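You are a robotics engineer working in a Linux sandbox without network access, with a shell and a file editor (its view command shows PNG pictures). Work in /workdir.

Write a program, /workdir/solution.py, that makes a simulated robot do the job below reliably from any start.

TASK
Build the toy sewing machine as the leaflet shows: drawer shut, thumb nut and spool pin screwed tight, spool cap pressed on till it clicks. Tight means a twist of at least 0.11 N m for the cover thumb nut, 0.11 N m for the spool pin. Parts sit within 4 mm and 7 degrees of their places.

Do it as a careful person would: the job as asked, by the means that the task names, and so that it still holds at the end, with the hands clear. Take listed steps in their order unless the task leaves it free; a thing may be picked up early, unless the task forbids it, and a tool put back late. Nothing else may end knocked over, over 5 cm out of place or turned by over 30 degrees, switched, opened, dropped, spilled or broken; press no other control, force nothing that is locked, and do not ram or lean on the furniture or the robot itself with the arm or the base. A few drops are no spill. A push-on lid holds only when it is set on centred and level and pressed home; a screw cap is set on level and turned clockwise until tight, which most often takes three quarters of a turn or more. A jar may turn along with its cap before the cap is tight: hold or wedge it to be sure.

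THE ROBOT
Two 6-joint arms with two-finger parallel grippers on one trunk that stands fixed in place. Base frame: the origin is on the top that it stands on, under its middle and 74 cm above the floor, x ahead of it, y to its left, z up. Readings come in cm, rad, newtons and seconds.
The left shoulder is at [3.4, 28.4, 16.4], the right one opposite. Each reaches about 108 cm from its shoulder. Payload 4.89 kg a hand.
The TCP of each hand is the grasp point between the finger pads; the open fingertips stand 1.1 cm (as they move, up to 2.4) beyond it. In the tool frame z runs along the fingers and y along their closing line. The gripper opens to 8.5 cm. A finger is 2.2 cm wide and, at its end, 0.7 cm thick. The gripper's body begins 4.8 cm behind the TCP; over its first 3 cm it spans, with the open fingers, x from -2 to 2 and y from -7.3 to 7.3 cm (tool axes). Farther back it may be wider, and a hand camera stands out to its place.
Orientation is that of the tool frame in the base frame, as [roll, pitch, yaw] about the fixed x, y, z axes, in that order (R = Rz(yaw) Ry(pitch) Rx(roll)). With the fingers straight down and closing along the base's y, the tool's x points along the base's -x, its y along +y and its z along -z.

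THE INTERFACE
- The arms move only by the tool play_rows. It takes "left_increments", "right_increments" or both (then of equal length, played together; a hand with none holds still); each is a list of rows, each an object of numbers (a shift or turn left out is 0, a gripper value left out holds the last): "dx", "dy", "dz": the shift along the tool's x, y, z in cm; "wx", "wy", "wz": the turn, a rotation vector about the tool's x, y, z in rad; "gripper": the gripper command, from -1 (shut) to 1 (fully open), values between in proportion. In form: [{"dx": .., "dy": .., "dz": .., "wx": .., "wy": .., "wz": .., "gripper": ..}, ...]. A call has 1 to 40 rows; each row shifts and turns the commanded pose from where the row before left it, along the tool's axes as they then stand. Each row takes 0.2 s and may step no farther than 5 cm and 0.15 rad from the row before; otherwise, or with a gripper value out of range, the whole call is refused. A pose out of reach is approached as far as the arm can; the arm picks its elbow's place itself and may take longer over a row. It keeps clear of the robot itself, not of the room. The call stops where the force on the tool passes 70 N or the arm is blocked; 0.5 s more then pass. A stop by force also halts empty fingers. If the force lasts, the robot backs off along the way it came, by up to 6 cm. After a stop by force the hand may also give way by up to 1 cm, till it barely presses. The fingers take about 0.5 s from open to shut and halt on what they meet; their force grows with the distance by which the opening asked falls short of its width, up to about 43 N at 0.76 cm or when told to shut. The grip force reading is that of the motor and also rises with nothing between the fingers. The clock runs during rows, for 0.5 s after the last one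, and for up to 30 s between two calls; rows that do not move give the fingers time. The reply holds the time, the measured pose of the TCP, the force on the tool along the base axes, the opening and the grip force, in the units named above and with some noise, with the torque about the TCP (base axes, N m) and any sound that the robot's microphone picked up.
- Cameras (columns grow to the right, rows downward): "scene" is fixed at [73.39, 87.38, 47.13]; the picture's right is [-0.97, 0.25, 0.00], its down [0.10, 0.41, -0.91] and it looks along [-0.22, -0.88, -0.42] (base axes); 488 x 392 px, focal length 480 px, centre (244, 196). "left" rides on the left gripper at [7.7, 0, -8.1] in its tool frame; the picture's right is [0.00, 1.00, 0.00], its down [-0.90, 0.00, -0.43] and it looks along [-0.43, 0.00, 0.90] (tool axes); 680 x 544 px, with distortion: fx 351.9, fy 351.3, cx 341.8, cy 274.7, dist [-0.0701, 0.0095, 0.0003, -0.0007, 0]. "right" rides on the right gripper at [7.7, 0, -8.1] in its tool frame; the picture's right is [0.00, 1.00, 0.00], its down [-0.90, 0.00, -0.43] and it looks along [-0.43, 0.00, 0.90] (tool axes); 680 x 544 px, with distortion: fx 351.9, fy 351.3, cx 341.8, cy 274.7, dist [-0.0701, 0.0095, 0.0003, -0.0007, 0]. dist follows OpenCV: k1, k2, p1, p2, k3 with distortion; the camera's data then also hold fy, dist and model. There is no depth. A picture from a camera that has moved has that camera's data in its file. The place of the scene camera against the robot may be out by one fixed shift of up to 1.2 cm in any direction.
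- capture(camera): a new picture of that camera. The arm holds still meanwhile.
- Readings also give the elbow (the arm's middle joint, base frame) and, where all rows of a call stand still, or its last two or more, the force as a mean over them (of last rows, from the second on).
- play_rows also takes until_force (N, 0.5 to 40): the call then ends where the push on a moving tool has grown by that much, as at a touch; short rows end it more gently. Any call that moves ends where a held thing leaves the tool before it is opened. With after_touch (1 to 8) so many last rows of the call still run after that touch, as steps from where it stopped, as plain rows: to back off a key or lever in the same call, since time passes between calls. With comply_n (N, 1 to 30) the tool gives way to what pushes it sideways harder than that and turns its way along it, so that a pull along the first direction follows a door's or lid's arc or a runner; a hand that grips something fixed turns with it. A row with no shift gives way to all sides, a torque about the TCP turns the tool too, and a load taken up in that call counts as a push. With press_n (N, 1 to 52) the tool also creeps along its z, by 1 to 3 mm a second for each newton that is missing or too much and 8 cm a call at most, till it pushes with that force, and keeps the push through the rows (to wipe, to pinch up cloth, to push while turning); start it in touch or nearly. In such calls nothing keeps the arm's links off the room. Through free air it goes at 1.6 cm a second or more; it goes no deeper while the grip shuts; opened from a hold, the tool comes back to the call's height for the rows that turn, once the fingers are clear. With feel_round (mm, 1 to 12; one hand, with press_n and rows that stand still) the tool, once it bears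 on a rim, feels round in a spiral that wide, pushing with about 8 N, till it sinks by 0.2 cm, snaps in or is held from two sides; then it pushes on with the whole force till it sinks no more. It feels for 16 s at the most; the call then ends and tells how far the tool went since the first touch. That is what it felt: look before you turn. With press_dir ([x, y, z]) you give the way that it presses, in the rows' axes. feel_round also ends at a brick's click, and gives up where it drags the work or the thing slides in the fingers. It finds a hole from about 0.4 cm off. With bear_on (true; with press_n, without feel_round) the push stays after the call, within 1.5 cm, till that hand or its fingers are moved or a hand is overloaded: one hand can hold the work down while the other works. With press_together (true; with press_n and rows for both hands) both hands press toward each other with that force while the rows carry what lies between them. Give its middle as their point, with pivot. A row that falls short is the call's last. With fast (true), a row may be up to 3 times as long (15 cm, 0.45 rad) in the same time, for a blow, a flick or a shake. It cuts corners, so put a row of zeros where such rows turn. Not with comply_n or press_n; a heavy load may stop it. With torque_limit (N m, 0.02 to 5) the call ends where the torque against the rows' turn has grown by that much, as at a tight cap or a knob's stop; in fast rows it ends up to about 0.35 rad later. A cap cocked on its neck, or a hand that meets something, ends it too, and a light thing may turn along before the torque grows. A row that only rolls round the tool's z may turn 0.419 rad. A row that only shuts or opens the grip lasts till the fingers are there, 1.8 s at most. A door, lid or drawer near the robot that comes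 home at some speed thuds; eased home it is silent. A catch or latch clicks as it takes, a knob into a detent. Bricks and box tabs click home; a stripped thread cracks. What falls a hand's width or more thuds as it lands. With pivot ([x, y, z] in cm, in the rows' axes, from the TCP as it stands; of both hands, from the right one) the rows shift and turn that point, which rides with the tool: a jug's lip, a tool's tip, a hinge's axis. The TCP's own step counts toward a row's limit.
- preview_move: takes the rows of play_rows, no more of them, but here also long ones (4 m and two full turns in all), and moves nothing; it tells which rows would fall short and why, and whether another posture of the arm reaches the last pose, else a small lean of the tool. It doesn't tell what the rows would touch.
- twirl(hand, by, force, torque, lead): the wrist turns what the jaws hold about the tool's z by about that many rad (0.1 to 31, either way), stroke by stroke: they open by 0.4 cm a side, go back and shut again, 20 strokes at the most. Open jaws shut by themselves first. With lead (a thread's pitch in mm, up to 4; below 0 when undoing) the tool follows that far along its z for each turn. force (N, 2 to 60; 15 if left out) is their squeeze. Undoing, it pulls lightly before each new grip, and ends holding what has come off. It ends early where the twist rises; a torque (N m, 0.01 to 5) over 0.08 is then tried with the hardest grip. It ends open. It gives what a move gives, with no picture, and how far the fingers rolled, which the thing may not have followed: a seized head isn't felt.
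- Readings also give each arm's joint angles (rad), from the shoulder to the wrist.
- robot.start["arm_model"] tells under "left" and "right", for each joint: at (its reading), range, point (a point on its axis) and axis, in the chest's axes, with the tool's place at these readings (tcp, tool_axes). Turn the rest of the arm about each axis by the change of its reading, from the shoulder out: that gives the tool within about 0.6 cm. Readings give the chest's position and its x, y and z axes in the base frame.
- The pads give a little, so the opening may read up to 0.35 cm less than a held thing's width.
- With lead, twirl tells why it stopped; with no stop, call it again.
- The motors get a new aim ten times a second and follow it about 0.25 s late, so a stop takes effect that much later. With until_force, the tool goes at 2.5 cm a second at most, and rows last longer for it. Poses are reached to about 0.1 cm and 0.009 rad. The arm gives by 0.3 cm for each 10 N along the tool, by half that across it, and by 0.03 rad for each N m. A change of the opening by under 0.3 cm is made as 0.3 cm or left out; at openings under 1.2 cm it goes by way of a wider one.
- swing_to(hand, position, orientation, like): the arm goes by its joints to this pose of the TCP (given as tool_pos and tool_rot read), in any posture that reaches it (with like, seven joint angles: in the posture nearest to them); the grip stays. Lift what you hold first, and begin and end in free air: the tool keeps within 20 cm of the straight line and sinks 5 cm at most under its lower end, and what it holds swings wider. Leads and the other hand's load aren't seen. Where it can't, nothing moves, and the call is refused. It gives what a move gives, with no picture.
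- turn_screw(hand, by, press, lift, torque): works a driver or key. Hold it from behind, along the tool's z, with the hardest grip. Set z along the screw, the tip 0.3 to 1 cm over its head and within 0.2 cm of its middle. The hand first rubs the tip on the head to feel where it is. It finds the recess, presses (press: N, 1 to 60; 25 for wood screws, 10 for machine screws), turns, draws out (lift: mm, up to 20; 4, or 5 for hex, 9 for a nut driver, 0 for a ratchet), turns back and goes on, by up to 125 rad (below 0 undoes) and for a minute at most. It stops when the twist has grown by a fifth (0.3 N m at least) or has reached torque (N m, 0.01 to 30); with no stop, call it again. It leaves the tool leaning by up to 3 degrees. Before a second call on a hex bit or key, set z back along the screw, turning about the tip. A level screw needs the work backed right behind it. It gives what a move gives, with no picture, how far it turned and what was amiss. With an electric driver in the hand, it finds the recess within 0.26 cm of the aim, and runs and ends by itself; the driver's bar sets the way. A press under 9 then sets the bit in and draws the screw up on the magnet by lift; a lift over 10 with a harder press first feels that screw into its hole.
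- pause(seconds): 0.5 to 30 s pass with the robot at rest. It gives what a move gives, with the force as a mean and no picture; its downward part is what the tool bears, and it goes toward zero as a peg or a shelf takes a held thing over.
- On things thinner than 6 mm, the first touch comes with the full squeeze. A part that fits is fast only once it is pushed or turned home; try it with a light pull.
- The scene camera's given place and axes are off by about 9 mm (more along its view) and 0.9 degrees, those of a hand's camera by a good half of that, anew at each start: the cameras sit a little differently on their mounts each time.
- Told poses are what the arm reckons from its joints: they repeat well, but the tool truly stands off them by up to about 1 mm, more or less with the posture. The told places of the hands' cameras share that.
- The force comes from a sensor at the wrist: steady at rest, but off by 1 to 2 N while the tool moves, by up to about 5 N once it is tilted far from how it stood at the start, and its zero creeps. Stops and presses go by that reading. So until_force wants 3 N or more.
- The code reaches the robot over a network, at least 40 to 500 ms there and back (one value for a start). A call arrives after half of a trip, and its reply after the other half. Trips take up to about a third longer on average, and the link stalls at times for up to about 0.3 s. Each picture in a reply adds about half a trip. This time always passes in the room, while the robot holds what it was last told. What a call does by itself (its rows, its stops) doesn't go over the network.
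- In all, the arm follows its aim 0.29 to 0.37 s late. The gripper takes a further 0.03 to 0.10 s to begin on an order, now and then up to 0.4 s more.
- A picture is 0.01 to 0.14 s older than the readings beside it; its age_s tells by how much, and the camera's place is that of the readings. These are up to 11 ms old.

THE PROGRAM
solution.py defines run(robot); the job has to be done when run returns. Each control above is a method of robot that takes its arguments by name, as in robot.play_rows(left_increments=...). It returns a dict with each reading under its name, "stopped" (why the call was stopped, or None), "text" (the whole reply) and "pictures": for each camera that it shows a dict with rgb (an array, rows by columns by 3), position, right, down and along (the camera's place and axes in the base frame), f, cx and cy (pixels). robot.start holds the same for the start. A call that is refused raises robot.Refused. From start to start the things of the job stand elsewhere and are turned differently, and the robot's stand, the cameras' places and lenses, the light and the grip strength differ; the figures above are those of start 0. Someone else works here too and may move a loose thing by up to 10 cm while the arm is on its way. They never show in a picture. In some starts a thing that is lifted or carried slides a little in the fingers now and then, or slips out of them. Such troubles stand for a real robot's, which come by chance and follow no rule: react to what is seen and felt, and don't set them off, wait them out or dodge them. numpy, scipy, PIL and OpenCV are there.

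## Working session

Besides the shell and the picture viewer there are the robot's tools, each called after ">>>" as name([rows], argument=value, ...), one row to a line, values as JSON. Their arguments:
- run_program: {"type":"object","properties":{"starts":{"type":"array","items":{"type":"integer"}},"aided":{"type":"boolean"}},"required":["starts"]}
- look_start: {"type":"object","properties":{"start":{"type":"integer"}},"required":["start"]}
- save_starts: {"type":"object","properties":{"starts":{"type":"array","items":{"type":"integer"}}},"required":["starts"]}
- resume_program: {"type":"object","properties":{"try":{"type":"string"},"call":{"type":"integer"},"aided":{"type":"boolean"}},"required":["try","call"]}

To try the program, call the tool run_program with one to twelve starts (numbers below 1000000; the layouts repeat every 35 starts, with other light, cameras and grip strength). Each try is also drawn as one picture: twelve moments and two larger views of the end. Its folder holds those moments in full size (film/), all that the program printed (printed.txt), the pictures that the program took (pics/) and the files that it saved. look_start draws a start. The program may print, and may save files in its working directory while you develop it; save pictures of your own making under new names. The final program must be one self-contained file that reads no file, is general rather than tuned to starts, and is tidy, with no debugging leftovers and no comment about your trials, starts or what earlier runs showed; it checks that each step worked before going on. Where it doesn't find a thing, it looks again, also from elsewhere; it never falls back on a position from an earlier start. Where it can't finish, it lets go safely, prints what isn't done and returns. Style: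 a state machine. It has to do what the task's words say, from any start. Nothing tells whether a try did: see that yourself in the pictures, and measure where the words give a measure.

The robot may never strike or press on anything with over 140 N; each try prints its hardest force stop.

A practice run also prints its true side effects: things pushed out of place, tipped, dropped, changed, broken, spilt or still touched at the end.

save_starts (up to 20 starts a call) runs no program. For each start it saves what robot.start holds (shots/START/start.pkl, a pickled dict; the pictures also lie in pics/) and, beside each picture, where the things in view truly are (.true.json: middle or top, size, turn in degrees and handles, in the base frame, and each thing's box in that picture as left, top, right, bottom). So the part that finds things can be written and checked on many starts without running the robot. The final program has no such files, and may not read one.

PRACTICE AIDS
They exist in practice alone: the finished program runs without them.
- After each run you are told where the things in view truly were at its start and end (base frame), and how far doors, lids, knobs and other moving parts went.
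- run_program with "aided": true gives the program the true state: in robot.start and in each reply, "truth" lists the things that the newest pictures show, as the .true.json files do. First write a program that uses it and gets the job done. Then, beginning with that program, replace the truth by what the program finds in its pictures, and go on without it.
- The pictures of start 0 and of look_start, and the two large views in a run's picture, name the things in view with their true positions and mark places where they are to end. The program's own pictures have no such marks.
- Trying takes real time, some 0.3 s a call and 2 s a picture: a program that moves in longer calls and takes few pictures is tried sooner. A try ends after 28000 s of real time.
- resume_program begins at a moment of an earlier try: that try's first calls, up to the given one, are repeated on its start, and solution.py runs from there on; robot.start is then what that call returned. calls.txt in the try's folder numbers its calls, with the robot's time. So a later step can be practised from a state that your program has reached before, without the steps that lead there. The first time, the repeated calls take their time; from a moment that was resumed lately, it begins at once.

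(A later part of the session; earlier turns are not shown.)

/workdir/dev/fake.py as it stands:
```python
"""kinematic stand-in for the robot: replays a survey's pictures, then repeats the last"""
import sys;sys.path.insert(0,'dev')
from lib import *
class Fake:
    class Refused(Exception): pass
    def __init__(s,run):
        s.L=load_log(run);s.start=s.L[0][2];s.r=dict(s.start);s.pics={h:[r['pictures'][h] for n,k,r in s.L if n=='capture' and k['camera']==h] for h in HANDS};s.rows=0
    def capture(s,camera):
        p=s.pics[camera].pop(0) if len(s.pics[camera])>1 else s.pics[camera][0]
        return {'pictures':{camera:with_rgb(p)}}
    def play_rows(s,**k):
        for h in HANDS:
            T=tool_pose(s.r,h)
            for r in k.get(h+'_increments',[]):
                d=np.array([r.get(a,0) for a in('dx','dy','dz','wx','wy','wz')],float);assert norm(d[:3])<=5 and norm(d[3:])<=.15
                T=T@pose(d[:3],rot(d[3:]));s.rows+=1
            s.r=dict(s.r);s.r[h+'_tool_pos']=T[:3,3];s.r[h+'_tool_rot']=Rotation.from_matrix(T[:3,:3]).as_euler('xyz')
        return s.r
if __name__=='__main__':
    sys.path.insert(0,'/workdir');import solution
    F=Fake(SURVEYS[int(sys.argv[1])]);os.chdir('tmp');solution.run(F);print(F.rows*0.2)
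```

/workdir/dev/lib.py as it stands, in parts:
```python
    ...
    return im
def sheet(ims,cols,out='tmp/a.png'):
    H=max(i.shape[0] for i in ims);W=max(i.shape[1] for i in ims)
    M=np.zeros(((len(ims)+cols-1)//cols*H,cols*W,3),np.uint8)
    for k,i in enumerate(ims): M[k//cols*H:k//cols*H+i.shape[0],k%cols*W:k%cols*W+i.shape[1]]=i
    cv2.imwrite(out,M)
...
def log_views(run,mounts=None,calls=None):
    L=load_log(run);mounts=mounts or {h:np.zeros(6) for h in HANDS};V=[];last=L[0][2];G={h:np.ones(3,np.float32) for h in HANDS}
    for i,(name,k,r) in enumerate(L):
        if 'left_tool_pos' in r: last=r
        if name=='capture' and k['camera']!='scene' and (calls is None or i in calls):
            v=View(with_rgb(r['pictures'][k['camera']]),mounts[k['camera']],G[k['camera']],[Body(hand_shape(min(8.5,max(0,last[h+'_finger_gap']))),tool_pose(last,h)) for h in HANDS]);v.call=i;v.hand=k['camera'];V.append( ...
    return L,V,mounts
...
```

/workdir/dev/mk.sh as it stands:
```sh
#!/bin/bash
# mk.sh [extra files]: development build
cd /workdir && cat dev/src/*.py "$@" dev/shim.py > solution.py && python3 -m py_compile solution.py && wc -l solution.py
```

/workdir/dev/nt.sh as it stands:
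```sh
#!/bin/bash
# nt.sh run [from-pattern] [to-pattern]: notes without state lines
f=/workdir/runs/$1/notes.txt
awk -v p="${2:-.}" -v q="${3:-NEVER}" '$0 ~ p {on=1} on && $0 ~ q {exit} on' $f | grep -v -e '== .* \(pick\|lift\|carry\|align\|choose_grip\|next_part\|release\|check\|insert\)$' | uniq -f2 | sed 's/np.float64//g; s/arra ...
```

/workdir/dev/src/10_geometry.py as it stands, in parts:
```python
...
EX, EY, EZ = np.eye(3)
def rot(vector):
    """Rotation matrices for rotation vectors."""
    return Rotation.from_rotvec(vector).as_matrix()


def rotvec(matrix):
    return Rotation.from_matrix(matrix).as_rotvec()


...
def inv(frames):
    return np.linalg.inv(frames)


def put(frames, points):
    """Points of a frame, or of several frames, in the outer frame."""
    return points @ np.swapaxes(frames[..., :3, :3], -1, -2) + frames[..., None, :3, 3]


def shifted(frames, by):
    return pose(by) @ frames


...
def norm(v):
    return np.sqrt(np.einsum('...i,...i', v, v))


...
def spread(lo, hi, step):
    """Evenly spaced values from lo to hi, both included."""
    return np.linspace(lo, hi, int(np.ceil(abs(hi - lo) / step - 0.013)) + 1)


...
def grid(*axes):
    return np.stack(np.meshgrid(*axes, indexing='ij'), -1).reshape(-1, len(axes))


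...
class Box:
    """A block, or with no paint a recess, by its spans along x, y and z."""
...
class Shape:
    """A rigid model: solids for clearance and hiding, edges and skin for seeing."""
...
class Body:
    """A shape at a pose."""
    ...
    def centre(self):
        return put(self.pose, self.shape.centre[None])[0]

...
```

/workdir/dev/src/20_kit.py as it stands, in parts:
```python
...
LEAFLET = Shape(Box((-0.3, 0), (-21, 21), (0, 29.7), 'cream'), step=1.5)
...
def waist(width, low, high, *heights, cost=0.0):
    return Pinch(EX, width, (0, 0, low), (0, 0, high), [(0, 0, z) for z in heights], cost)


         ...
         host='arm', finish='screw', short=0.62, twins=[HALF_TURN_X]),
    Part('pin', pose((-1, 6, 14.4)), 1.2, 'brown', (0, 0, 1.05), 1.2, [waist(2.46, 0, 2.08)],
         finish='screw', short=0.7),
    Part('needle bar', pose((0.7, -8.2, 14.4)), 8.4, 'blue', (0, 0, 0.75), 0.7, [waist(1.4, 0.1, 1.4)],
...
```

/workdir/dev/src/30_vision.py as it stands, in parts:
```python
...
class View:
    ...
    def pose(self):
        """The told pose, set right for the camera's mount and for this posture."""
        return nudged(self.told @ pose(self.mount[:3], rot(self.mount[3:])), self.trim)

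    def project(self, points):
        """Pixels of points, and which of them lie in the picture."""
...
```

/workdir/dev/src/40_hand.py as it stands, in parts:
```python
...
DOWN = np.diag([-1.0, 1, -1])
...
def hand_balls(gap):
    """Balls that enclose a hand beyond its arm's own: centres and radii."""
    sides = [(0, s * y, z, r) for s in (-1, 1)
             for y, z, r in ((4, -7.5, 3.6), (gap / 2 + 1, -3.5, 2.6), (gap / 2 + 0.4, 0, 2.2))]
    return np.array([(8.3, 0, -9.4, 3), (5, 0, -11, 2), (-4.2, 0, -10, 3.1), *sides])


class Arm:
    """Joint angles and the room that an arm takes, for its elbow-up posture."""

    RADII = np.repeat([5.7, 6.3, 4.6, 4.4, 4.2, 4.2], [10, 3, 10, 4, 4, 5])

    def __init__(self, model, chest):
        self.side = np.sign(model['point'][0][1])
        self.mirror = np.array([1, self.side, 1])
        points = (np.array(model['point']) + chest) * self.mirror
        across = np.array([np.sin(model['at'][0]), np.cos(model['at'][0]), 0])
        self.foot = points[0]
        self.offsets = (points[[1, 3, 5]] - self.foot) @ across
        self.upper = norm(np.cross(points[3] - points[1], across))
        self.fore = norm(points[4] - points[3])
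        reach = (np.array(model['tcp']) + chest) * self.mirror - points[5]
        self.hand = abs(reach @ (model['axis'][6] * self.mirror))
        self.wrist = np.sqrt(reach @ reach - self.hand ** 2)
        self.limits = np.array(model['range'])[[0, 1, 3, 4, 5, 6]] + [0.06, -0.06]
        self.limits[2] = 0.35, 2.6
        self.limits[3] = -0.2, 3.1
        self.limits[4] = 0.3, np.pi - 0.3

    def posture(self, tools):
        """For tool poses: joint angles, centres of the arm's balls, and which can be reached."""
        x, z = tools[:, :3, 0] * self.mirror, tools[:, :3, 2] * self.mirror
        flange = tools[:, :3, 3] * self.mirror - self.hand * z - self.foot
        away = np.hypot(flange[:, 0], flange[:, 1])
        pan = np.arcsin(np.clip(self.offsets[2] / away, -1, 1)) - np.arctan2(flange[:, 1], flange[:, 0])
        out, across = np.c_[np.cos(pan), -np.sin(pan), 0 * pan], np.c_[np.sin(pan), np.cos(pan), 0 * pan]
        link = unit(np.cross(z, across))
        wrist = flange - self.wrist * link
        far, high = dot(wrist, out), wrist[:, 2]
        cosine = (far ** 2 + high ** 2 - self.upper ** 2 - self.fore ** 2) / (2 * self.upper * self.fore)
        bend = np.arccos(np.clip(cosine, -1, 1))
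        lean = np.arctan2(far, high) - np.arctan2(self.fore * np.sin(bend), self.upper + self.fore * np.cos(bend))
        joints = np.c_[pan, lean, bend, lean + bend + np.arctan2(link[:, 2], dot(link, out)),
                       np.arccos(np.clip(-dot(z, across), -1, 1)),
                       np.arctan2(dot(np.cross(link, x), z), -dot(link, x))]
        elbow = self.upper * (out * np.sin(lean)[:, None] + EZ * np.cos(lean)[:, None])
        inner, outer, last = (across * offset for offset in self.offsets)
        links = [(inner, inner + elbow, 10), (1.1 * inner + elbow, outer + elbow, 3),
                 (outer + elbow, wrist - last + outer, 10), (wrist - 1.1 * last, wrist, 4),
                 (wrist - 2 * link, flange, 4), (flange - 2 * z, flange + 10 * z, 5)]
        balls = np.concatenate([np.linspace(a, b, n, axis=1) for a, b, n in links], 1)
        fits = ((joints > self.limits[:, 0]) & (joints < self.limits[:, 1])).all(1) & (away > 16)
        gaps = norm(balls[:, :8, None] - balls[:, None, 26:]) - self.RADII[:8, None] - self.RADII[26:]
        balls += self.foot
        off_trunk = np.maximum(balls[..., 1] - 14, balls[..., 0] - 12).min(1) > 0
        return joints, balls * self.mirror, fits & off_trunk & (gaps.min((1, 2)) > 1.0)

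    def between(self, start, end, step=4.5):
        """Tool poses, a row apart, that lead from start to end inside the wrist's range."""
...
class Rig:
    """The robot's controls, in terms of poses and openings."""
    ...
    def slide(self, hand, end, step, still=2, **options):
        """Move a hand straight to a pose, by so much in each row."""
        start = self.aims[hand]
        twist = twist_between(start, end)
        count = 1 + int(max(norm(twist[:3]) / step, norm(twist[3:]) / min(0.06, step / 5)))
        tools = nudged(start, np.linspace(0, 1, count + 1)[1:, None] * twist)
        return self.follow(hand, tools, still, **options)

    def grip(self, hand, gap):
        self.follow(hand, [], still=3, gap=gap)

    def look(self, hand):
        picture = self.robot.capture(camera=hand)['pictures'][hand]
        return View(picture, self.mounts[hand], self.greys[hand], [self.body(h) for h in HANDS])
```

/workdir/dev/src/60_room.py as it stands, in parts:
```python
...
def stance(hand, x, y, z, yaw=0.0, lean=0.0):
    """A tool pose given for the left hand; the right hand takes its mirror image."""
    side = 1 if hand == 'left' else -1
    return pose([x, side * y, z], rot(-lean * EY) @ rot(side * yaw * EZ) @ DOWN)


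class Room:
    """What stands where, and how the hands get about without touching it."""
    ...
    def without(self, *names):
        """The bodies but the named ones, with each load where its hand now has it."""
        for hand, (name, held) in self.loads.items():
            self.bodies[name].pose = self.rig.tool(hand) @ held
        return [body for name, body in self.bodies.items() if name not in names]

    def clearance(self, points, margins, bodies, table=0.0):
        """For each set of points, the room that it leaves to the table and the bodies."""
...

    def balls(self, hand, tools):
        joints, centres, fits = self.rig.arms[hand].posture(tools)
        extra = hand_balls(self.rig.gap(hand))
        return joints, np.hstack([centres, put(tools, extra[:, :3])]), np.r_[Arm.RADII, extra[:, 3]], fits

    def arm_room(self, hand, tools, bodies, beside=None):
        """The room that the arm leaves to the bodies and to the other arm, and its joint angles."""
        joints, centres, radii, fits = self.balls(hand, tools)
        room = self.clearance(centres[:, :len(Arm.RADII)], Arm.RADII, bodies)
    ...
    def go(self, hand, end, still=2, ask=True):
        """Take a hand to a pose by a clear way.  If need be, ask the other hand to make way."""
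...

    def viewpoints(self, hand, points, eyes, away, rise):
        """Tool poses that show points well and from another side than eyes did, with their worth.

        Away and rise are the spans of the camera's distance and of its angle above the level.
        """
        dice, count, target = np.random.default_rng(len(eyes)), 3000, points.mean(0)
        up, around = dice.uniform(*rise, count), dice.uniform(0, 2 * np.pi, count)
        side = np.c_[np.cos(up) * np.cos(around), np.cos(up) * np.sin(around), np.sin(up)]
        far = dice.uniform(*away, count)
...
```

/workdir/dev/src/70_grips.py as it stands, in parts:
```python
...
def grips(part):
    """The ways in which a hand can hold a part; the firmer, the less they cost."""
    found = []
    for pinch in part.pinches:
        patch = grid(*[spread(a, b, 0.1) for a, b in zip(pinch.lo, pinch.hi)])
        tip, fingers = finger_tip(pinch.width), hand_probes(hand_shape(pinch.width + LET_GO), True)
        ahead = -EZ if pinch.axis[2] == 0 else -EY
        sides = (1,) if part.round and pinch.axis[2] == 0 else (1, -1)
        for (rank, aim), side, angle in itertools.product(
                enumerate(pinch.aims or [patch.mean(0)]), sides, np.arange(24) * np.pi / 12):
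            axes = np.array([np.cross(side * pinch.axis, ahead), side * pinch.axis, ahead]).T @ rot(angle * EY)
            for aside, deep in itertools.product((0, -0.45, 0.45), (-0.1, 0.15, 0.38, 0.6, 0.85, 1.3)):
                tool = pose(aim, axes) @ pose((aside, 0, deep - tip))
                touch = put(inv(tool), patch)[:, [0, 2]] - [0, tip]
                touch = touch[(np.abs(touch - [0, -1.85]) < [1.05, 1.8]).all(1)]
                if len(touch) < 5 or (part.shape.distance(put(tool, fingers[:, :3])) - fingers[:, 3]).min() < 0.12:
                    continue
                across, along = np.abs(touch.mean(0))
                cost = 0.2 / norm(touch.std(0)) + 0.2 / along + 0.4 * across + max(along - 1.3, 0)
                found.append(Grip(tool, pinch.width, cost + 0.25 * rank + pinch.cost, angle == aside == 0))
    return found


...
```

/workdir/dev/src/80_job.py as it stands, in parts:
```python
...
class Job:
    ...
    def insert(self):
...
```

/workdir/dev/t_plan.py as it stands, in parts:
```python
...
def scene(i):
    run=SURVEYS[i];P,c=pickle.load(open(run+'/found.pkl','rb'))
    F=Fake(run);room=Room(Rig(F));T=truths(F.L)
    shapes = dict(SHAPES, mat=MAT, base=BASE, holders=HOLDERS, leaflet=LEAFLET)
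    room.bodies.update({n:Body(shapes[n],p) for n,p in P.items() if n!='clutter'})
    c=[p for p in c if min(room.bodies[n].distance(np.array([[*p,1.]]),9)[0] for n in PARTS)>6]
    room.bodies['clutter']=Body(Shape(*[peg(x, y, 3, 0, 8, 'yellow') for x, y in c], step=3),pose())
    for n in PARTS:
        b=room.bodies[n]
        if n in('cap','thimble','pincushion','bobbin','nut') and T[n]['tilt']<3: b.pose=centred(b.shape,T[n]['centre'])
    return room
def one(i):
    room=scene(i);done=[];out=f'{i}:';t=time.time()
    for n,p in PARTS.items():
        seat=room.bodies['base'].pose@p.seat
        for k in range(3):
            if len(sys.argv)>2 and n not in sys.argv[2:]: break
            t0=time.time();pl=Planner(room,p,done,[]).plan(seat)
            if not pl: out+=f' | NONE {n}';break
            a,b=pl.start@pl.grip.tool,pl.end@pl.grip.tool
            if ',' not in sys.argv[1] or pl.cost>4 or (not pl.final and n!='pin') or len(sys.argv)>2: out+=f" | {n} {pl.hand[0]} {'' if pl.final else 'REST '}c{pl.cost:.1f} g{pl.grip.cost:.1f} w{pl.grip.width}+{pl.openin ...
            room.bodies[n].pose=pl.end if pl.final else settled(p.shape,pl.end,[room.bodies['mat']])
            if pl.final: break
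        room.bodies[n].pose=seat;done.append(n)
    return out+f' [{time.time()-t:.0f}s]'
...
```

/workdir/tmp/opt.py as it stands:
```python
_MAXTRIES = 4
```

```bash
cd /workdir && cat > tmp/exp2.py <<'EOF'

def run(robot):
    rig = Rig(robot); room = Room(rig)
    L = Body(LEAFLET, np.array([[0.866, -0.0001, -0.5, 31.2265], [0.0001, 1.0, -0.0001, 10.0846], [0.5, -0.0, 0.866, 0.4899], [0.0, 0.0, 0.0, 1.0]]))
    room.bodies['leaflet'] = L
    room.bodies['x'] = Body(Shape(Box((30, 70), (-50, 50), (0, 17), 'mat'), step=5), pose())
    v = []
    for _ in range(2):
        v += room.look(grid([12, 20, 30], [-12], [1, 12]), v, ['right'], (30, 40), (0.5, 1.0))
    room.look(grid([17, 25], [15, 31], [27]), [], ['right'], (40, 50), (0.3, 0.8))
    del room.bodies['x']
    room.go('left', stance('left', 40, 45, 30)); room.go('left', stance('left', 40, 45, 16))
    for x in np.arange(40, 72, 3.):
        s = rig.slide('left', stance('left', x, 45, 16), 0.5)
        robot.capture(camera='right'); print(x, s)
    rig.slide('left', stance('left', 40, 45, 16), 1.5)
    robot.capture(camera='right')
EOF
dev/mk.sh tmp/exp2.py; python3 dev/fake.py 19 | tail -3
```

```text
2336 solution.py
70.0 None
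calls 33 cpu 1
40.0
```

>>> run_program(starts=[19], aided=true)

```text
start 19: the program ran to its end; ended at 53 s after 32 calls; force stops 0; side effects: none; picture: runs/019_start19/film.png
truly, at the start (base frame, cm): toy drawer middle [64.2, -19.3, 1.8], turned 11.0 degrees; toy bobbin middle [61.5, 33.9, 1.6], turned 169.0 degrees; toy needle plate middle [59.5, -10.0, 2.2], turned 90.0 degrees; toy thimble middle [34.7, 50.6, 0.9], turned -1.0 degrees; toy pincushion middle [60.7, 47.8, 2.5], turned -76.0 degrees; toy pillar middle [48.3, 39.8, 4.9], turned 145.0 degrees; tension knob middle [57.4, 41.5, 4.0], turned 90.0 degrees; toy arm middle [38.5, -15.6, 4.6], turned 90.0 degrees; handwheel shaft middle [52.0, -14.9, 4.1], turned 90.0 degrees; top cover middle [45.5, -18.0, 1.7], turned 90.0 degrees; needle bar middle [39.0, 37.4, 6.0], turned 90.0 degrees; presser bar middle [39.0, 42.6, 6.7], turned 90.0 degrees; toy spool middle [63.3, 2.2, 3.2], turned -119.0 degrees; cover thumb nut middle [62.8, 41.0, 1.7], turned -95.0 degrees; spool pin middle [34.0, 21.5, 2.2], turned 61.0 degrees; spool cap middle [58.9, 10.6, 1.7], turned 89.0 degrees
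truly, at the end (base frame, cm): toy drawer middle [64.2, -19.3, 1.8], turned 11.0 degrees; toy bobbin middle [61.5, 33.9, 1.6], turned 169.0 degrees; toy needle plate middle [59.5, -10.0, 2.2], turned 90.0 degrees; toy thimble middle [34.7, 50.6, 0.9], turned -1.0 degrees; toy pincushion middle [60.7, 47.8, 2.5], turned -76.0 degrees; toy pillar middle [48.3, 39.8, 4.9], turned 145.0 degrees; tension knob middle [57.4, 41.5, 4.0], turned 90.0 degrees; toy arm middle [38.5, -15.6, 4.6], turned 90.0 degrees; handwheel shaft middle [52.0, -14.9, 4.1], turned 90.0 degrees; top cover middle [45.5, -18.0, 1.7], turned 90.0 degrees; needle bar middle [39.0, 37.4, 6.0], turned 90.0 degrees; presser bar middle [39.0, 42.6, 6.7], turned 90.0 degrees; toy spool middle [63.3, 2.2, 3.2], turned -119.0 degrees; cover thumb nut middle [62.8, 41.0, 1.7], turned -95.0 degrees; spool pin middle [34.9, 22.2, 2.3], turned 39.0 degrees; spool cap middle [58.9, 10.6, 1.7], turned 89.0 degrees
40.0 None
43.0 None
46.0 None
49.0 None
52.0 None
55.0 None
58.0 None
61.0 None
64.0 None
67.0 None
70.0 None
calls 33 cpu 2
```

```bash
cd /workdir && python3 - <<'EOF'
import sys;sys.path.insert(0,'dev')
from dims import *
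V=log_views('runs/019_start19');V=[v[-1] if isinstance(v,tuple) else v for v in (V.values() if isinstance(V,dict) else V)]
print(len(V))
L=np.array([[0.866, -0.0001, -0.5, 31.2265], [0.0001, 1.0, -0.0001, 10.0846], [0.5, -0.0, 0.866, 0.4899], [0.0, 0.0, 0.0, 1.0]])
g=[cv2.cvtColor(v.rgb,cv2.COLOR_RGB2GRAY) for v in V]
pts=V[3].project(put(L,np.array([[0,17,25.],[0,17,4],[0,-5,25]])))[0].astype(np.float32)
p=pts.copy()
for k in range(4,len(V)):
    p=cv2.calcOpticalFlowPyrLK(g[k-1],g[k],p,None,winSize=(31,31))[0];print(k,(p-pts).round(1).ravel())
im=np.vstack([np.hstack([V[0].rgb,V[1].rgb]),np.hstack([V[3].rgb,V[-2].rgb])]);cv2.imwrite('tmp/a.png',im[:,:,::-1])
EOF
```

```text
3Traceback (most recent call last):
  File "<stdin>", line 6, in <module>
AttributeError: 'list' object has no attribute 'rgb'
```

View /workdir/tmp/a.png

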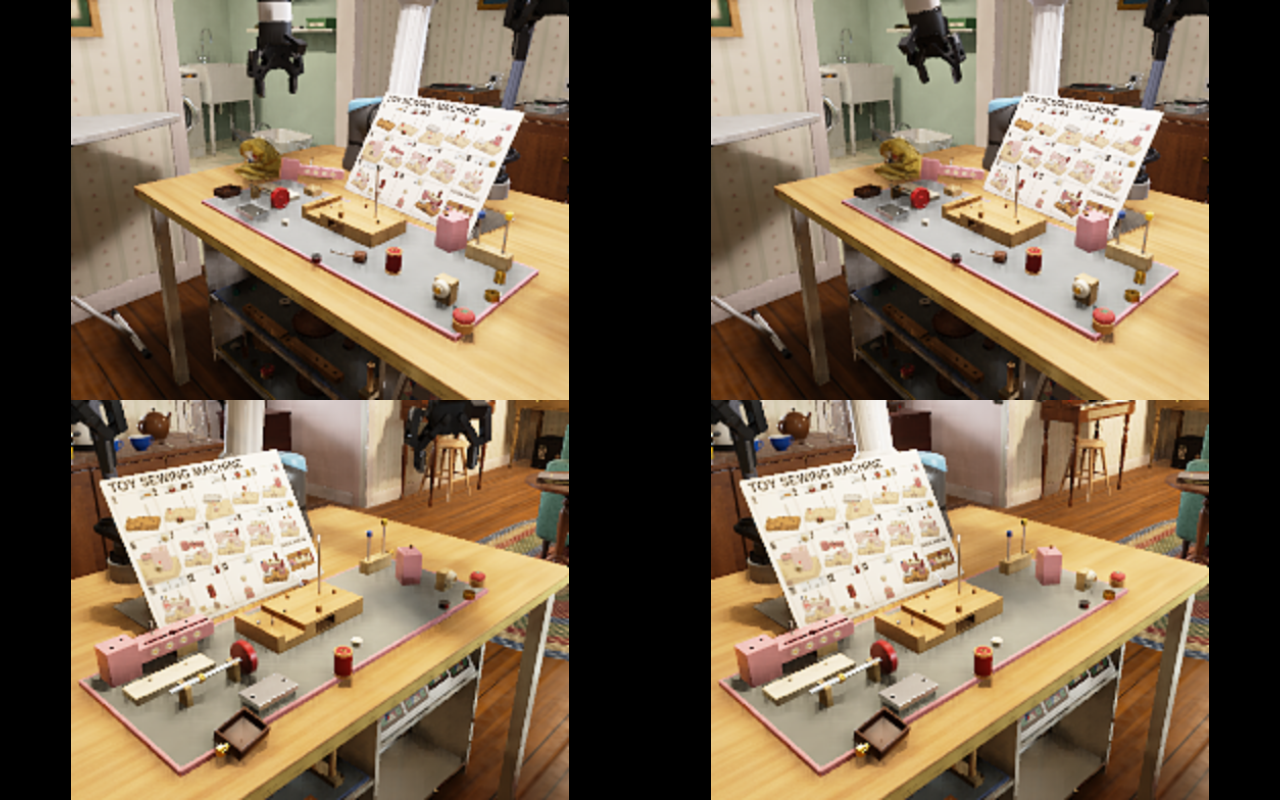

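```bash
cd /workdir && sed -n 46,52p dev/lib.py; python3 - <<'EOF'
import sys;sys.path.insert(0,'dev')
from dims import *
R=log_views('runs/019_start19');V=[r for r in R if isinstance(r,(list,dict)) and len(r) and isinstance((list(r.values()) if isinstance(r,dict) else r)[0],View)][0]
V=list(V.values()) if isinstance(V,dict) else V
L=np.array([[0.866, -0.0001, -0.5, 31.2265], [0.0001, 1.0, -0.0001, 10.0846], [0.5, -0.0, 0.866, 0.4899], [0.0, 0.0, 0.0, 1.0]])
g=[cv2.cvtColor(v.rgb,cv2.COLOR_RGB2GRAY) for v in V]
pts=V[3].project(put(L,np.array([[0,17,25.],[0,17,4],[0,-5,25]])))[0].astype(np.float32)
p=pts.copy()
for k in range(4,len(V)):
    p=cv2.calcOpticalFlowPyrLK(g[k-1],g[k],p,None,winSize=(31,31))[0];print(k,(p-pts).round(1).ravel())
im=np.vstack([np.hstack([V[0].rgb,V[1].rgb]),np.hstack([V[3].rgb,V[-2].rgb])]);cv2.imwrite('tmp/a.png',im[:,:,::-1])
EOF
```

```text
def log_views(run,mounts=None,calls=None):
    L=load_log(run);mounts=mounts or {h:np.zeros(6) for h in HANDS};V=[];last=L[0][2];G={h:np.ones(3,np.float32) for h in HANDS}
    for i,(name,k,r) in enumerate(L):
        if 'left_tool_pos' in r: last=r
        if name=='capture' and k['camera']!='scene' and (calls is None or i in calls):
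            v=View(with_rgb(r['pictures'][k['camera']]),mounts[k['camera']],G[k['camera']],[Body(hand_shape(min(8.5,max(0,last[h+'_finger_gap']))),tool_pose(last,h)) for h in HANDS]);v.call=i;v.hand=k['camera'];V.append(v)
    return L,V,mounts
4 [-7.3  1.7  0.2  0.1  0.3  0. ]
5 [-14.8   0.8  -0.5   0.6   0.2  -0.1]
6 [-17.1  -2.1  -0.4   0.5   0.2  -0. ]
7 [-19.9  -4.1  -0.1   0.2   0.3   0.1]
8 [-23.2  -6.4  -0.8   0.8   0.6  -0. ]
9 [-26.1  -7.6  -0.3   0.5   1.4   0.2]
10 [-28.   -8.7   0.3   0.4   2.3   0.6]
11 [-31.4 -10.7  -0.5   1.    3.3   0.4]
12 [-33.6 -12.   -0.2   1.5   3.4   1.3]
13 [-36.  -13.8   1.2   4.5   4.8   4. ]
14 [-3.1 14.3  1.2  4.6  4.8  4. ]
```

View /workdir/tmp/a.png

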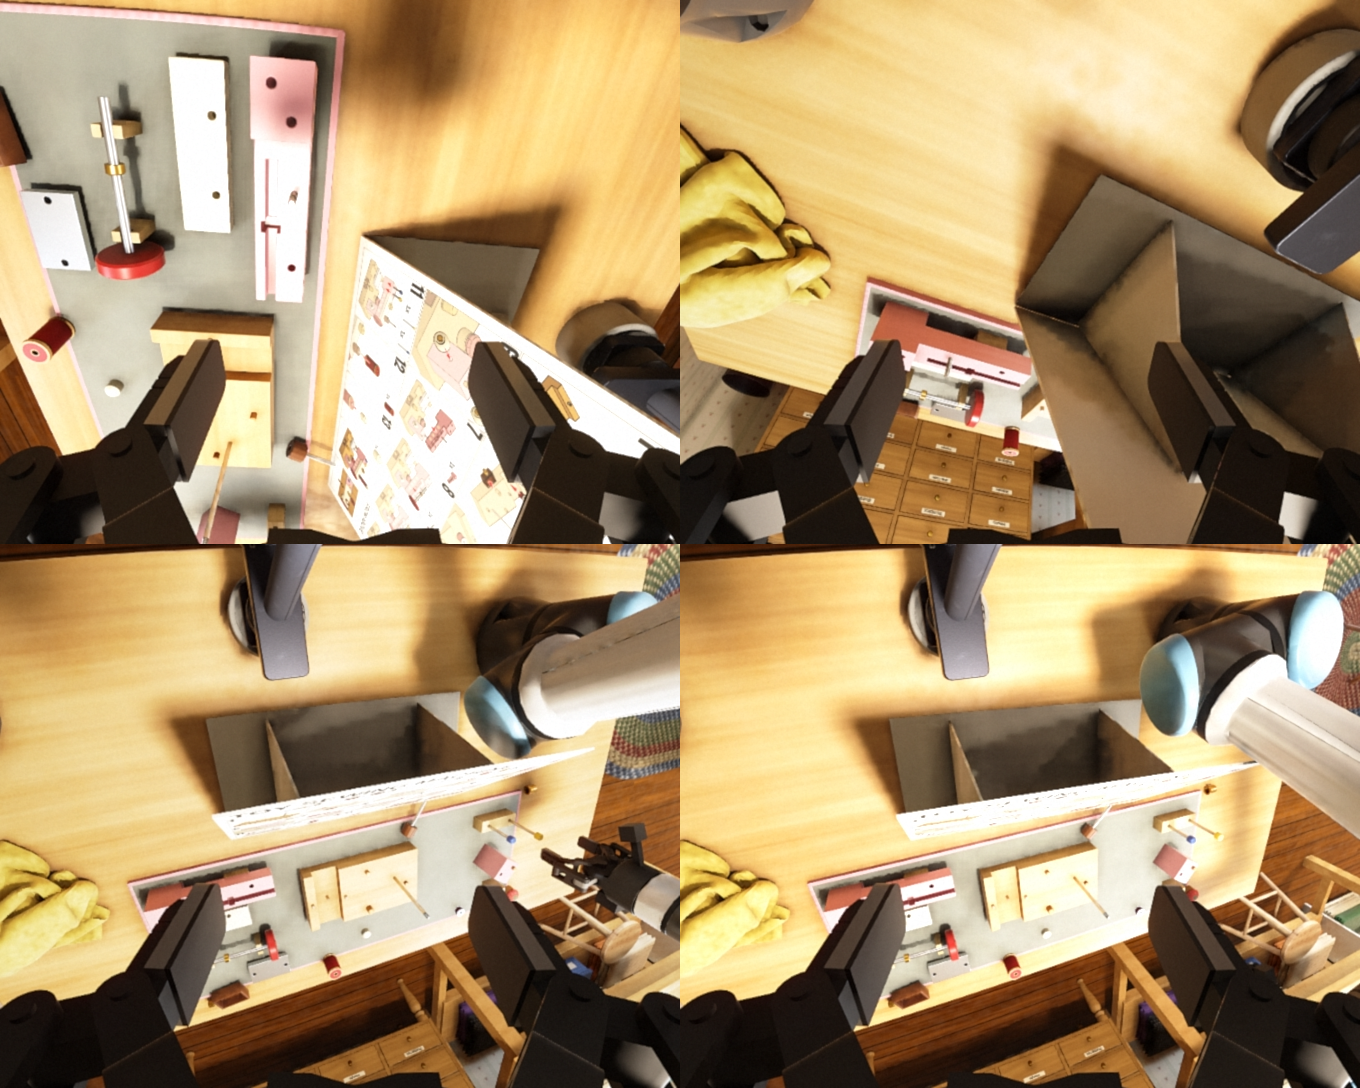

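```bash
cd /workdir && cat > tmp/exp3.py <<'EOF'

def run(robot):
    rig = Rig(robot); room = Room(rig); arm = rig.arms['right']
    room.go('right', stance('right', 40, 40, 25))
    dice = np.random.default_rng(0); out = []
    while len(out) < 260:
        T = pose(dice.uniform([20, -56, 1.5], [36, -24, 14]), rot(dice.normal(0, 0.25, 3) * [1, 1, 0]) @ rot(dice.uniform(-2.6, 2.6) * EZ) @ DOWN)
        j, b, f = arm.posture(T[None])
        if not 2.4 < j[0, 2] < 2.85 or abs(j[0, 5]) > 2.9 or np.hypot(*(b[0, 30, :2] - [3.4, -42.2])) < 15: continue
        tools = np.array([rig.aims['right'], *arm.between(rig.aims['right'], T)])
        if len(tools) > 40: continue
        rows = [dict(zip(('dx', 'dy', 'dz', 'wx', 'wy', 'wz'), map(float, [*s[:3, 3], *rotvec(s[:3, :3])]))) for s in inv(tools[:-1]) @ tools[1:]]
        r = robot._r.preview_move(right_increments=rows)
        out.append((tools, r['text']))
    _pickle.dump(out, open('prev.pkl', 'wb'))
EOF
dev/mk.sh tmp/exp3.py
```

```text
2334 solution.py
```

>>> run_program(starts=[19], aided=true)

```text
start 19: the program ran to its end; ended at 23 s after 261 calls; force stops 0; side effects: none; picture: runs/020_start19/film.png
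truly, at the start (base frame, cm): toy drawer middle [64.2, -19.3, 1.8], turned 11.0 degrees; toy bobbin middle [61.5, 33.9, 1.6], turned 169.0 degrees; toy needle plate middle [59.5, -10.0, 2.2], turned 90.0 degrees; toy thimble middle [34.7, 50.6, 0.9], turned -1.0 degrees; toy pincushion middle [60.7, 47.8, 2.5], turned -76.0 degrees; toy pillar middle [48.3, 39.8, 4.9], turned 145.0 degrees; tension knob middle [57.4, 41.5, 4.0], turned 90.0 degrees; toy arm middle [38.5, -15.6, 4.6], turned 90.0 degrees; handwheel shaft middle [52.0, -14.9, 4.1], turned 90.0 degrees; top cover middle [45.5, -18.0, 1.7], turned 90.0 degrees; needle bar middle [39.0, 37.4, 6.0], turned 90.0 degrees; presser bar middle [39.0, 42.6, 6.7], turned 90.0 degrees; toy spool middle [63.3, 2.2, 3.2], turned -119.0 degrees; cover thumb nut middle [62.8, 41.0, 1.7], turned -95.0 degrees; spool pin middle [34.0, 21.5, 2.2], turned 61.0 degrees; spool cap middle [58.9, 10.6, 1.7], turned 89.0 degrees
truly, at the end (base frame, cm): toy drawer middle [64.2, -19.3, 1.8], turned 11.0 degrees; toy bobbin middle [61.5, 33.9, 1.6], turned 169.0 degrees; toy needle plate middle [59.5, -10.0, 2.2], turned 90.0 degrees; toy thimble middle [34.7, 50.6, 0.9], turned -1.0 degrees; toy pincushion middle [60.7, 47.8, 2.5], turned -76.0 degrees; toy pillar middle [48.3, 39.8, 4.9], turned 145.0 degrees; tension knob middle [57.4, 41.5, 4.0], turned 90.0 degrees; toy arm middle [38.5, -15.6, 4.6], turned 90.0 degrees; handwheel shaft middle [52.0, -14.9, 4.1], turned 90.0 degrees; top cover middle [45.5, -18.0, 1.7], turned 90.0 degrees; needle bar middle [39.0, 37.4, 6.0], turned 90.0 degrees; presser bar middle [39.0, 42.6, 6.7], turned 90.0 degrees; toy spool middle [63.3, 2.2, 3.2], turned -119.0 degrees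; cover thumb nut middle [62.8, 41.0, 1.7], turned -95.0 degrees; spool pin middle [34.0, 21.5, 2.2], turned 61.0 degrees; spool cap middle [58.9, 10.6, 1.7], turned 89.0 degrees
calls 2 cpu 2
```

```bash
cd /workdir && python3 - <<'EOF'
import sys,re,collections;sys.path.insert(0,'dev')
from t_plan import *
out=pickle.load(open('runs/020_start19/prev.pkl','rb'))
c=collections.Counter(re.sub(r'[-\d.]+','#',t)[:230] for _,t in out)
for k,v in c.most_common(6): print(v,k)
EOF
```

```text
188 every row is in reach
30 right hand would fall short: row # (row #: the arm would meet the robot's body; short by # cm and # rad; no clear posture reaches the last pose from here; it does with the tool turned by [#, #, #] rad about the base axes)
20 right hand would fall short: row #, # (row #: the arm would meet the robot's body; short by # cm and # rad; no clear posture reaches the last pose from here; it does with the tool turned by [#, #, #] rad about the base axes)
11 right hand would fall short: row #, #, # (row #: the arm would meet the robot's body; short by # cm and # rad; no clear posture reaches the last pose from here; it does with the tool turned by [#, #, #] rad about the base axes)
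5 right hand would fall short: row #, #, #, # (row #: the arm would meet the robot's body; short by # cm and # rad; no clear posture reaches the last pose from here; it does with the tool turned by [#, #, #] rad about the base axes)
3 right hand would fall short: row #, #, #, #, # (row #: the arm would meet the robot's body; short by # cm and # rad; no clear posture reaches the last pose from here; it does with the tool turned by [#, #, #] rad about the base ax
```

```bash
cd /workdir && python3 - <<'EOF'
import sys,re,collections;sys.path.insert(0,'dev')
from t_plan import *
out=pickle.load(open('runs/020_start19/prev.pkl','rb'));room=scene(19)
T=np.array([t[-1] for t,_ in out]);ok=np.array(['every row' in t for _,t in out])
j,c,r,f=room.balls('right',T)
gap=(norm(c[:,:8,None]-c[:,None,26:36])-r[:8,None]-r[26:36]).min((1,2))
gap2=(norm(c[:,:8,None]-c[:,None,26:])-r[:8,None]-r[26:]).min((1,2))
for lo in np.arange(2.4,2.85,0.03):
    m=(j[:,2]>=lo)&(j[:,2]<lo+.03);print(f'{lo:.2f} ok {ok[m].sum()}/{m.sum()} mine {f[m].sum()} ok-gaps min {gap[m&ok].min(initial=99):.1f} bad gaps',np.sort(gap2[m&~ok]).round(1)[-6:])
EOF
```

```text
2.40 ok 10/10 mine 10 ok-gaps min 13.6 bad gaps []
2.43 ok 8/8 mine 8 ok-gaps min 13.1 bad gaps []
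2.46 ok 10/10 mine 10 ok-gaps min 12.0 bad gaps []
2.49 ok 10/10 mine 10 ok-gaps min 11.4 bad gaps []
2.52 ok 21/21 mine 20 ok-gaps min 10.4 bad gaps []
2.55 ok 18/20 mine 15 ok-gaps min 9.3 bad gaps [-0.4  1.1]
2.58 ok 18/20 mine 10 ok-gaps min 7.8 bad gaps [-1.9 -0.9]
2.61 ok 23/29 mine 0 ok-gaps min 7.1 bad gaps [-7.  -3.6 -0.6 -0.3  0.   0.6]
2.64 ok 17/19 mine 0 ok-gaps min 6.2 bad gaps [-3.6 -0.2]
2.67 ok 18/23 mine 0 ok-gaps min 5.1 bad gaps [-4.1 -3.2 -2.7 -2.6  2.4]
2.70 ok 18/22 mine 0 ok-gaps min 4.0 bad gaps [-6.1  0.6  1.9  2.3]
2.73 ok 10/22 mine 0 ok-gaps min 3.1 bad gaps [-2.2 -1.6  0.3  0.3  1.4  1.5]
2.76 ok 7/17 mine 0 ok-gaps min 2.0 bad gaps [-0.1  0.6  1.3  2.   2.   2.6]
2.79 ok 0/14 mine 0 ok-gaps min 99.0 bad gaps [1.  1.4 1.6 2.  2.1 2.2]
2.82 ok 0/15 mine 0 ok-gaps min 99.0 bad gaps [0.1 0.1 0.3 0.6 0.8 0.9]
2.85 ok 0/0 mine 0 ok-gaps min 99.0 bad gaps []
```

```bash
cd /workdir && python3 - <<'EOF'
from dev.ed import *
sub(40,"RADII = np.repeat([5.7, 6.3, 4.6, 4.4, 4.2, 4.2], [10, 3, 10, 4, 4, 5])","RADII = np.repeat([6.1, 5.2, 6.3, 4.6, 4.4, 4.2, 4.2], [1, 10, 3, 10, 4, 4, 5])")
sub(40,"self.limits[2] = 0.35, 2.6\n","self.limits[2] = 0.35, 2.76\n")
sub(40,"""        links = [(inner, inner + elbow, 10), (1.1 * inner + elbow, outer + elbow, 3),""",
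"""        links = [(1.15 * inner, inner, 1), (inner, inner + elbow, 10), (1.1 * inner + elbow, outer + elbow, 3),""")
sub(40,"""        gaps = norm(balls[:, :8, None] - balls[:, None, 26:]) - self.RADII[:8, None] - self.RADII[26:]
""","")
sub(40,"fits & off_trunk & (gaps.min((1, 2)) > 1.0)","fits & off_trunk")
sub(60,"""    def balls(self, hand, tools):
        joints, centres, fits = self.rig.arms[hand].posture(tools)
        extra = hand_balls(self.rig.gap(hand))
        return joints, np.hstack([centres, put(tools, extra[:, :3])]), np.r_[Arm.RADII, extra[:, 3]], fits
""","""    def balls(self, hand, tools):
        \"\"\"For tool poses: joint angles, centres and radii of the arm's and hand's balls, and which can be reached.\"\"\"
        joints, centres, fits = self.rig.arms[hand].posture(tools)
        extra = hand_balls(self.rig.gap(hand))
        centres, radii = np.hstack([centres, put(tools, extra[:, :3])]), np.r_[Arm.RADII, extra[:, 3]]
        gaps = norm(centres[:, 1:9, None] - centres[:, None, 27:]) - radii[1:9, None] - radii[27:]
        return joints, centres, radii, fits & (gaps.min((1, 2)) > 3.4)
""")
sub(70,"""        sides = (1,) if part.round and pinch.axis[2] == 0 else (1, -1)
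""","""        sides = (1,) if part.round and pinch.axis[2] == 0 else (1, -1)
        asides, depths = (0, -0.45, 0.45), (-0.1, 0.15, 0.38, 0.6, 0.85, 1.3)
        if len(patch) < 25:
            asides, depths = (0, -0.25, 0.25, -0.5, 0.5), (-0.1, 0.03, 0.15, 0.27, 0.42, 0.6, 0.85, 1.3)
""")
sub(70,"itertools.product((0, -0.45, 0.45), (-0.1, 0.15, 0.38, 0.6, 0.85, 1.3))","itertools.product(asides, depths)")
sub(70,"angle == aside == 0))","angle == aside == pinch.cost == 0))")
sub(20,"[waist(2.46, 0, 2.08)],\n         finish","\n         [waist(2.46, 0, 2.08), waist(0.58, 2.1, 6.6, 3.6, 5.5, cost=1.5)], finish")
sub(20,"1.2, \n","1.2,\n")
sub(60,"""    def viewpoints(""","""    def leaflet_shift(self, goal):
        \"\"\"The shift along the mat that brings the leaflet's middle as near to a y as its way is clear.\"\"\"
        leaflet = self.bodies['leaflet']
        side = np.sign(goal - leaflet.centre[1])
        shifts = spread(0, goal - leaflet.centre[1], 0.5)[:, None] * self.bodies['mat'].pose[:3, 1]
        heights = spread(0, LEAFLET.hi[2], 2)
        foot = put(leaflet.pose, grid([0], [side * LEAFLET.hi[1]], heights)) * [1, 1, 0] + EZ
        room = self.clearance(foot + shifts[:, None], np.minimum(heights / 2, 5), self.without('leaflet', 'mat'), -9)
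        return shifts[np.argmin([*room[1:] > 0.6, False])]

    def viewpoints(""")
sub('/workdir/dev/t_plan.py',"""    return room
def one""","""    L=room.bodies['leaflet'];room.note=f'L{L.centre[1]:.1f}'
    s=room.leaflet_shift(0)
    if norm(s)>2: L.pose=shifted(L.pose,s);room.note+=f'>{L.centre[1]:.1f}'
    return room
def one""")
sub('/workdir/dev/t_plan.py',"out=f'{i}:'","out=f'{i} {room.note}:'")
sub('/workdir/dev/t_plan.py'," {time.time()-t0:.0f}s\"","\"")
sub('/workdir/dev/t_plan.py'," w{pl.grip.width}+{pl.opening-pl.grip.width:.1f}","")
EOF
dev/mk.sh tmp/opt.py; python3 dev/t_plan.py "*range(24)," > tmp/plan_all.txt; tail -n +2 tmp/plan_all.txt | cut -c1-400
```

```text
  File "solution.py", line 1500
    return shifts[np.argmin([*room[1:] > 0.6, False])]
                                       ^
SyntaxError: invalid syntax
Traceback (most recent call last):
  File "/workdir/dev/t_plan.py", line 2, in <module>
    from dims import *
  File "/workdir/dev/dims.py", line 1, in <module>
    from lib import *
  File "/workdir/dev/lib.py", line 4, in <module>
    for _f in sorted(glob.glob(_d+'/src/*.py')): exec(compile(open(_f).read(),_f,'exec'))
                                                      ~~~~~~~^^^^^^^^^^^^^^^^^^^^^^^^^^^
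  File "/workdir/dev/src/60_room.py", line 160
    return shifts[np.argmin([*room[1:] > 0.6, False])]
                                       ^
SyntaxError: invalid syntax
```

```bash
cd /workdir && python3 - <<'EOF'
from dev.ed import *
sub(60,"np.argmin([*room[1:] > 0.6, False])","np.argmin(np.r_[room[1:] > 0.6, False])")
EOF
dev/mk.sh tmp/opt.py; python3 dev/t_plan.py "*range(24)," > tmp/plan_all.txt; tail -n +2 tmp/plan_all.txt | cut -c1-400
```

```text
2335 solution.py
0 L4.8>0.0: | bobbin l c4.1 g1.3 42/0 | thimble l c5.2 g1.8 43/45 | pin l REST c5.3 g2.2 16/75 [18s]
1 L-8.4>-0.0: [18s]
2 L1.1: [12s]
3 L1.0: | pillar r REST c1.2 g0.6 15/15 | pin l REST c6.3 g1.9 33/60 [16s]
4 L9.6>0.0: | pin l REST c5.0 g1.9 32/60 [13s]
5 L-5.0>-0.0: | thimble l REST c1.3 g0.9 3/0 | thimble r c5.7 g1.1 15/75 | nut r REST c3.5 g1.4 11/10 | pin l REST c4.6 g2.1 33/60 [20s]
6 L2.9>0.0: | thimble l REST c2.9 g1.3 28/40 [15s]
7 L0.4: [15s]
8 L5.1>0.0: [13s]
9 L11.5>0.0: | pin l REST c6.0 g2.4 20/75 [14s]
10 L-6.9>-0.0: | thimble l REST c2.3 g1.1 2/0 | thimble l REST c5.9 g2.9 15/55 | pin l REST c5.3 g1.7 30/60 [17s]
11 L-2.6>-0.0: [13s]
12 L-5.6>-0.0: | bobbin l REST c2.9 g1.5 15/0 | bobbin l REST c3.4 g1.6 30/40 | thimble r REST c1.0 g0.9 2/0 | thimble l REST c3.5 g1.0 15/55 | nut l REST c2.0 g1.5 15/15 [23s]
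13 L2.9>0.0: | drawer r REST c0.7 g0.6 0/0 | drawer r REST c0.7 g0.6 0/0 | drawer r REST c0.7 g0.6 0/0 | nut l REST c3.3 g1.8 15/5 [28s]
14 L0.2: | pin l REST c8.6 g5.3 13/75 [13s]
15 L6.7>0.0: | pin l REST c5.4 g2.2 14/75 [16s]
16 L4.2>0.0: | bobbin l c6.2 g2.0 12/45 | pillar l REST c0.7 g0.4 15/15 [13s]
17 L1.0: [13s]
18 L-2.0: | thimble r REST c1.3 g0.8 2/0 | thimble l REST c3.1 g1.3 30/40 | pin l REST c5.4 g2.2 15/75 [14s]
19 L10.1>0.0: | thimble l c4.5 g1.6 54/30 | pin l REST c5.9 g2.2 14/75 [13s]
20 L5.4>0.0: [15s]
21 L9.0>0.0: | nut l REST c1.9 g1.3 15/15 | pin l REST c4.0 g2.3 43/45 [14s]
22 L-2.7>-0.0: [15s]
23 L0.5: [13s]
```

```bash
cd /workdir && dev/nt.sh 017_start3 "== cover locate" "== needle bar locate" | grep -v -e "advance" -e "gripped" -e "before pick" -e ">> twirl" -e twirled -e "look: no" | cut -c1-170 | head -90
```

```text
[373] == cover locate
[379] located .70 .06 .02 [ 45.54 -33.02 .98] tilt .07
[379] plan right True 1.25 .74 4.20 6.20 [-.00 -1. -.00 -.00 .00 -1. ] [ .00 -1. -.02 -.01 .02 -1. ]
[393] machine .70 [ .02 -.00 .00]
[393] held [.54 .55 .54] 3
[393] aligned: in tool [-.04 -.01 .00 .01 .00 -. ]
[393] == cover hook
[394] hook .70 .13 6.55 [3.49 .06 .10] [ .08 -.12 -1.03]
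[395] hook .30 .13 6.55 [3.06 .06 .10] [ .02 -.11 -1.05]
[396] >> {'until_force': 5} r10 TOUCH F [.0, -.1, .9] gap 4.20
[396] hook -.45 .13 6.55 [2.73 .07 .10] [ . -.1 .9]
[396] TROUBLE it does not go on the studs
[396] == cover recover
[397] plan right True .66 0 4.20 6.20 [ .00 -.99 -.13 -.01 .13 -.99] [ .00 -1. -.02 -.01 .02 -.99]
[404] machine .69 [-.00 .02 -.00]
[404] held [.50 .51 .50] 3
[404] aligned: in tool [ .00 -.00 .00 .00 .00 . ]
[404] == cover hook
[405] hook .70 .12 6.53 [3.48 .24 .09] [-.03 -.25 -1.19]
[406] hook .30 .12 6.53 [3.07 .22 .09] [ .2 -.37 -.82]
[407] hook -.45 .12 6.53 [2.36 .22 .09] [-.2 .04 -.6 ]
[408] hook -.42 .12 6.53 [2.36 .22 .09] [-.19 .03 -.55]
[409] hook -.50 .06 6.53 [2.17 .09 .02] [ .07 -3.4 .05]
[410] hook -.65 0 6.53 [1.85 .06 .02] [-.31 -3.38 .12]
[412] >> {'until_force': 5} r11 TOUCH F [.5, -1.2, -1.7] gap 4.20
[419] machine .57 [-.03 .02 .00]
[419] check [.60 .58 .61] -.12 .05 .00
[419] == nut locate
[425] located .45 .08 .05 [52.82 33.74 .62] tilt 28.58
[425] plan left True 2.54 1.04 2.44 4.44 [-.01 -.87 .47 -.01 -.47 -.87] [-.61 .79 .02 -.00 .03 -1. ]
[426] TROUBLE no clear way for the left hand
[426] == nut recover
[428] == nut locate
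[434] located .41 .06 .01 [52.83 33.79 .58] tilt 28.27
[434] plan left True 2.58 1.04 2.44 4.44 [-.00 .88 -.47 . -.47 -.88] [-.61 .79 .02 -.00 .03 -1. ]
[434] TROUBLE no clear way for the left hand
[434] == nut recover
[436] == nut locate
[443] located .52 .03 .01 [52.84 33.75 .60] tilt 28.89
[443] plan left True 3.18 1.04 2.44 4.44 [ .01 -.87 .48 .00 -.48 -.87] [-.61 .79 .02 -.00 .03 -1. ]
[450] plan left True .09 0 2.50 4.50 [ .01 -.87 .48 .00 -.48 -.87] [-.38 .92 .02 -.00 .02 -1. ]
[457] machine .70 [ .02 -.03 -.00]
[457] held [.54 .54 .54] 3
[457] aligned: in tool [-.03 -.00 .00 -.00 -.00 . ]
[460] == nut screw
[473] machine .59 [ .07 .12 -.00]
[473] check [.06 .58 .58] .00 .23 .00
[473] == pin square_arm
[477] machine .61 [-.02 -.02 . ]
[477] arm head -.47
[486] machine .52 [-.06 -.01 . ]
[486] arm head .03
[486] == pin locate
[492] located .42 .10 .01 [47.38 22.00 2.25] tilt 89.15
[492] plan left False .98 .65 2.46 4.46 [-.93 -.21 .27 -.26 -.06 -.96] [-.96 . .25 -.25 . -.96]
[505] held [.31 .31 .32] 2
[505] aligned: in tool [-.02 .01 .09 .00 .01 -.00]
[505] == pin set_down
[509] == pin locate
[515] located .35 .07 .02 [51.69 21.87 2.21] tilt 88.56
[515] plan right False .91 .65 2.46 4.46 [ 1. -.01 -.02 -.02 . -1. ] [-. -1. -. . . -1.]
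[529] held [.42 .40 .41] 2
[529] aligned: in tool [-.09 -.03 .01 -. .02 -.00]
[529] == pin set_down
[533] == pin locate
[540] located .31 .09 .01 [52.04 12.27 2.29] tilt 89.17
[540] plan left False 3.17 1.34 2.46 4.46 [-.00 .71 -.69 .00 -.69 -.71] [-.35 -.61 .70 -.35 -.61 -.70]
[553] held [.31 .42 .40] 2
[553] aligned: in tool [-.34 -.06 .63 .00 -.00 .00]
[553] TROUBLE it has slid in the fingers, or its seat has moved
[553] == pin recover
[554] plan left False .76 0 2.50 4.50 [-.35 -.61 .70 -.35 -.60 -.71 ] [-.35 -.61 .70 -.35 -.61 -.70]
[559] held [.45 .44 .44] 2
[559] aligned: in tool [-.02 .05 .02 -.00 -.00 -.00]
[559] == pin set_down
[563] == pin locate
[570] located .47 .19 .00 [48.14 22.14 1.05] tilt .11
[570] plan left True 1.13 .64 2.46 4.46 [-.73 -.68 .00 . -.00 -1. ] [-.10 .99 -. . -. -1. ]
[577] plan left True .11 0 2.50 4.50 [-.73 -.68 . .00 -.00 -1. ] [-.10 .99 -.00 . -.00 -1. ]
[584] machine .56 [ .02 -.03 -.00]
[584] held [.33 .30 .32] 3
[584] aligned: in tool [-.10 -.04 -.06 .00 -.03 -. ]
[587] >> {'until_force': 5} r8 TOUCH F [-1.4, .1, -.5] gap 2.45
[588] >> {'press_n': 5, 'feel_round': 2.5} went: [-.05, .33, .0] / r3 it sank and bears again, or is held from two sides F [.1, -1.2, .0] gap 2.45
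[588] felt [.74 .32 .01] [-1.16 .36 4.01]
[588] == pin screw
[601] machine .62 [.17 .49 .03]
[601] check [.45 .45 .45] .03 .02 .00
```

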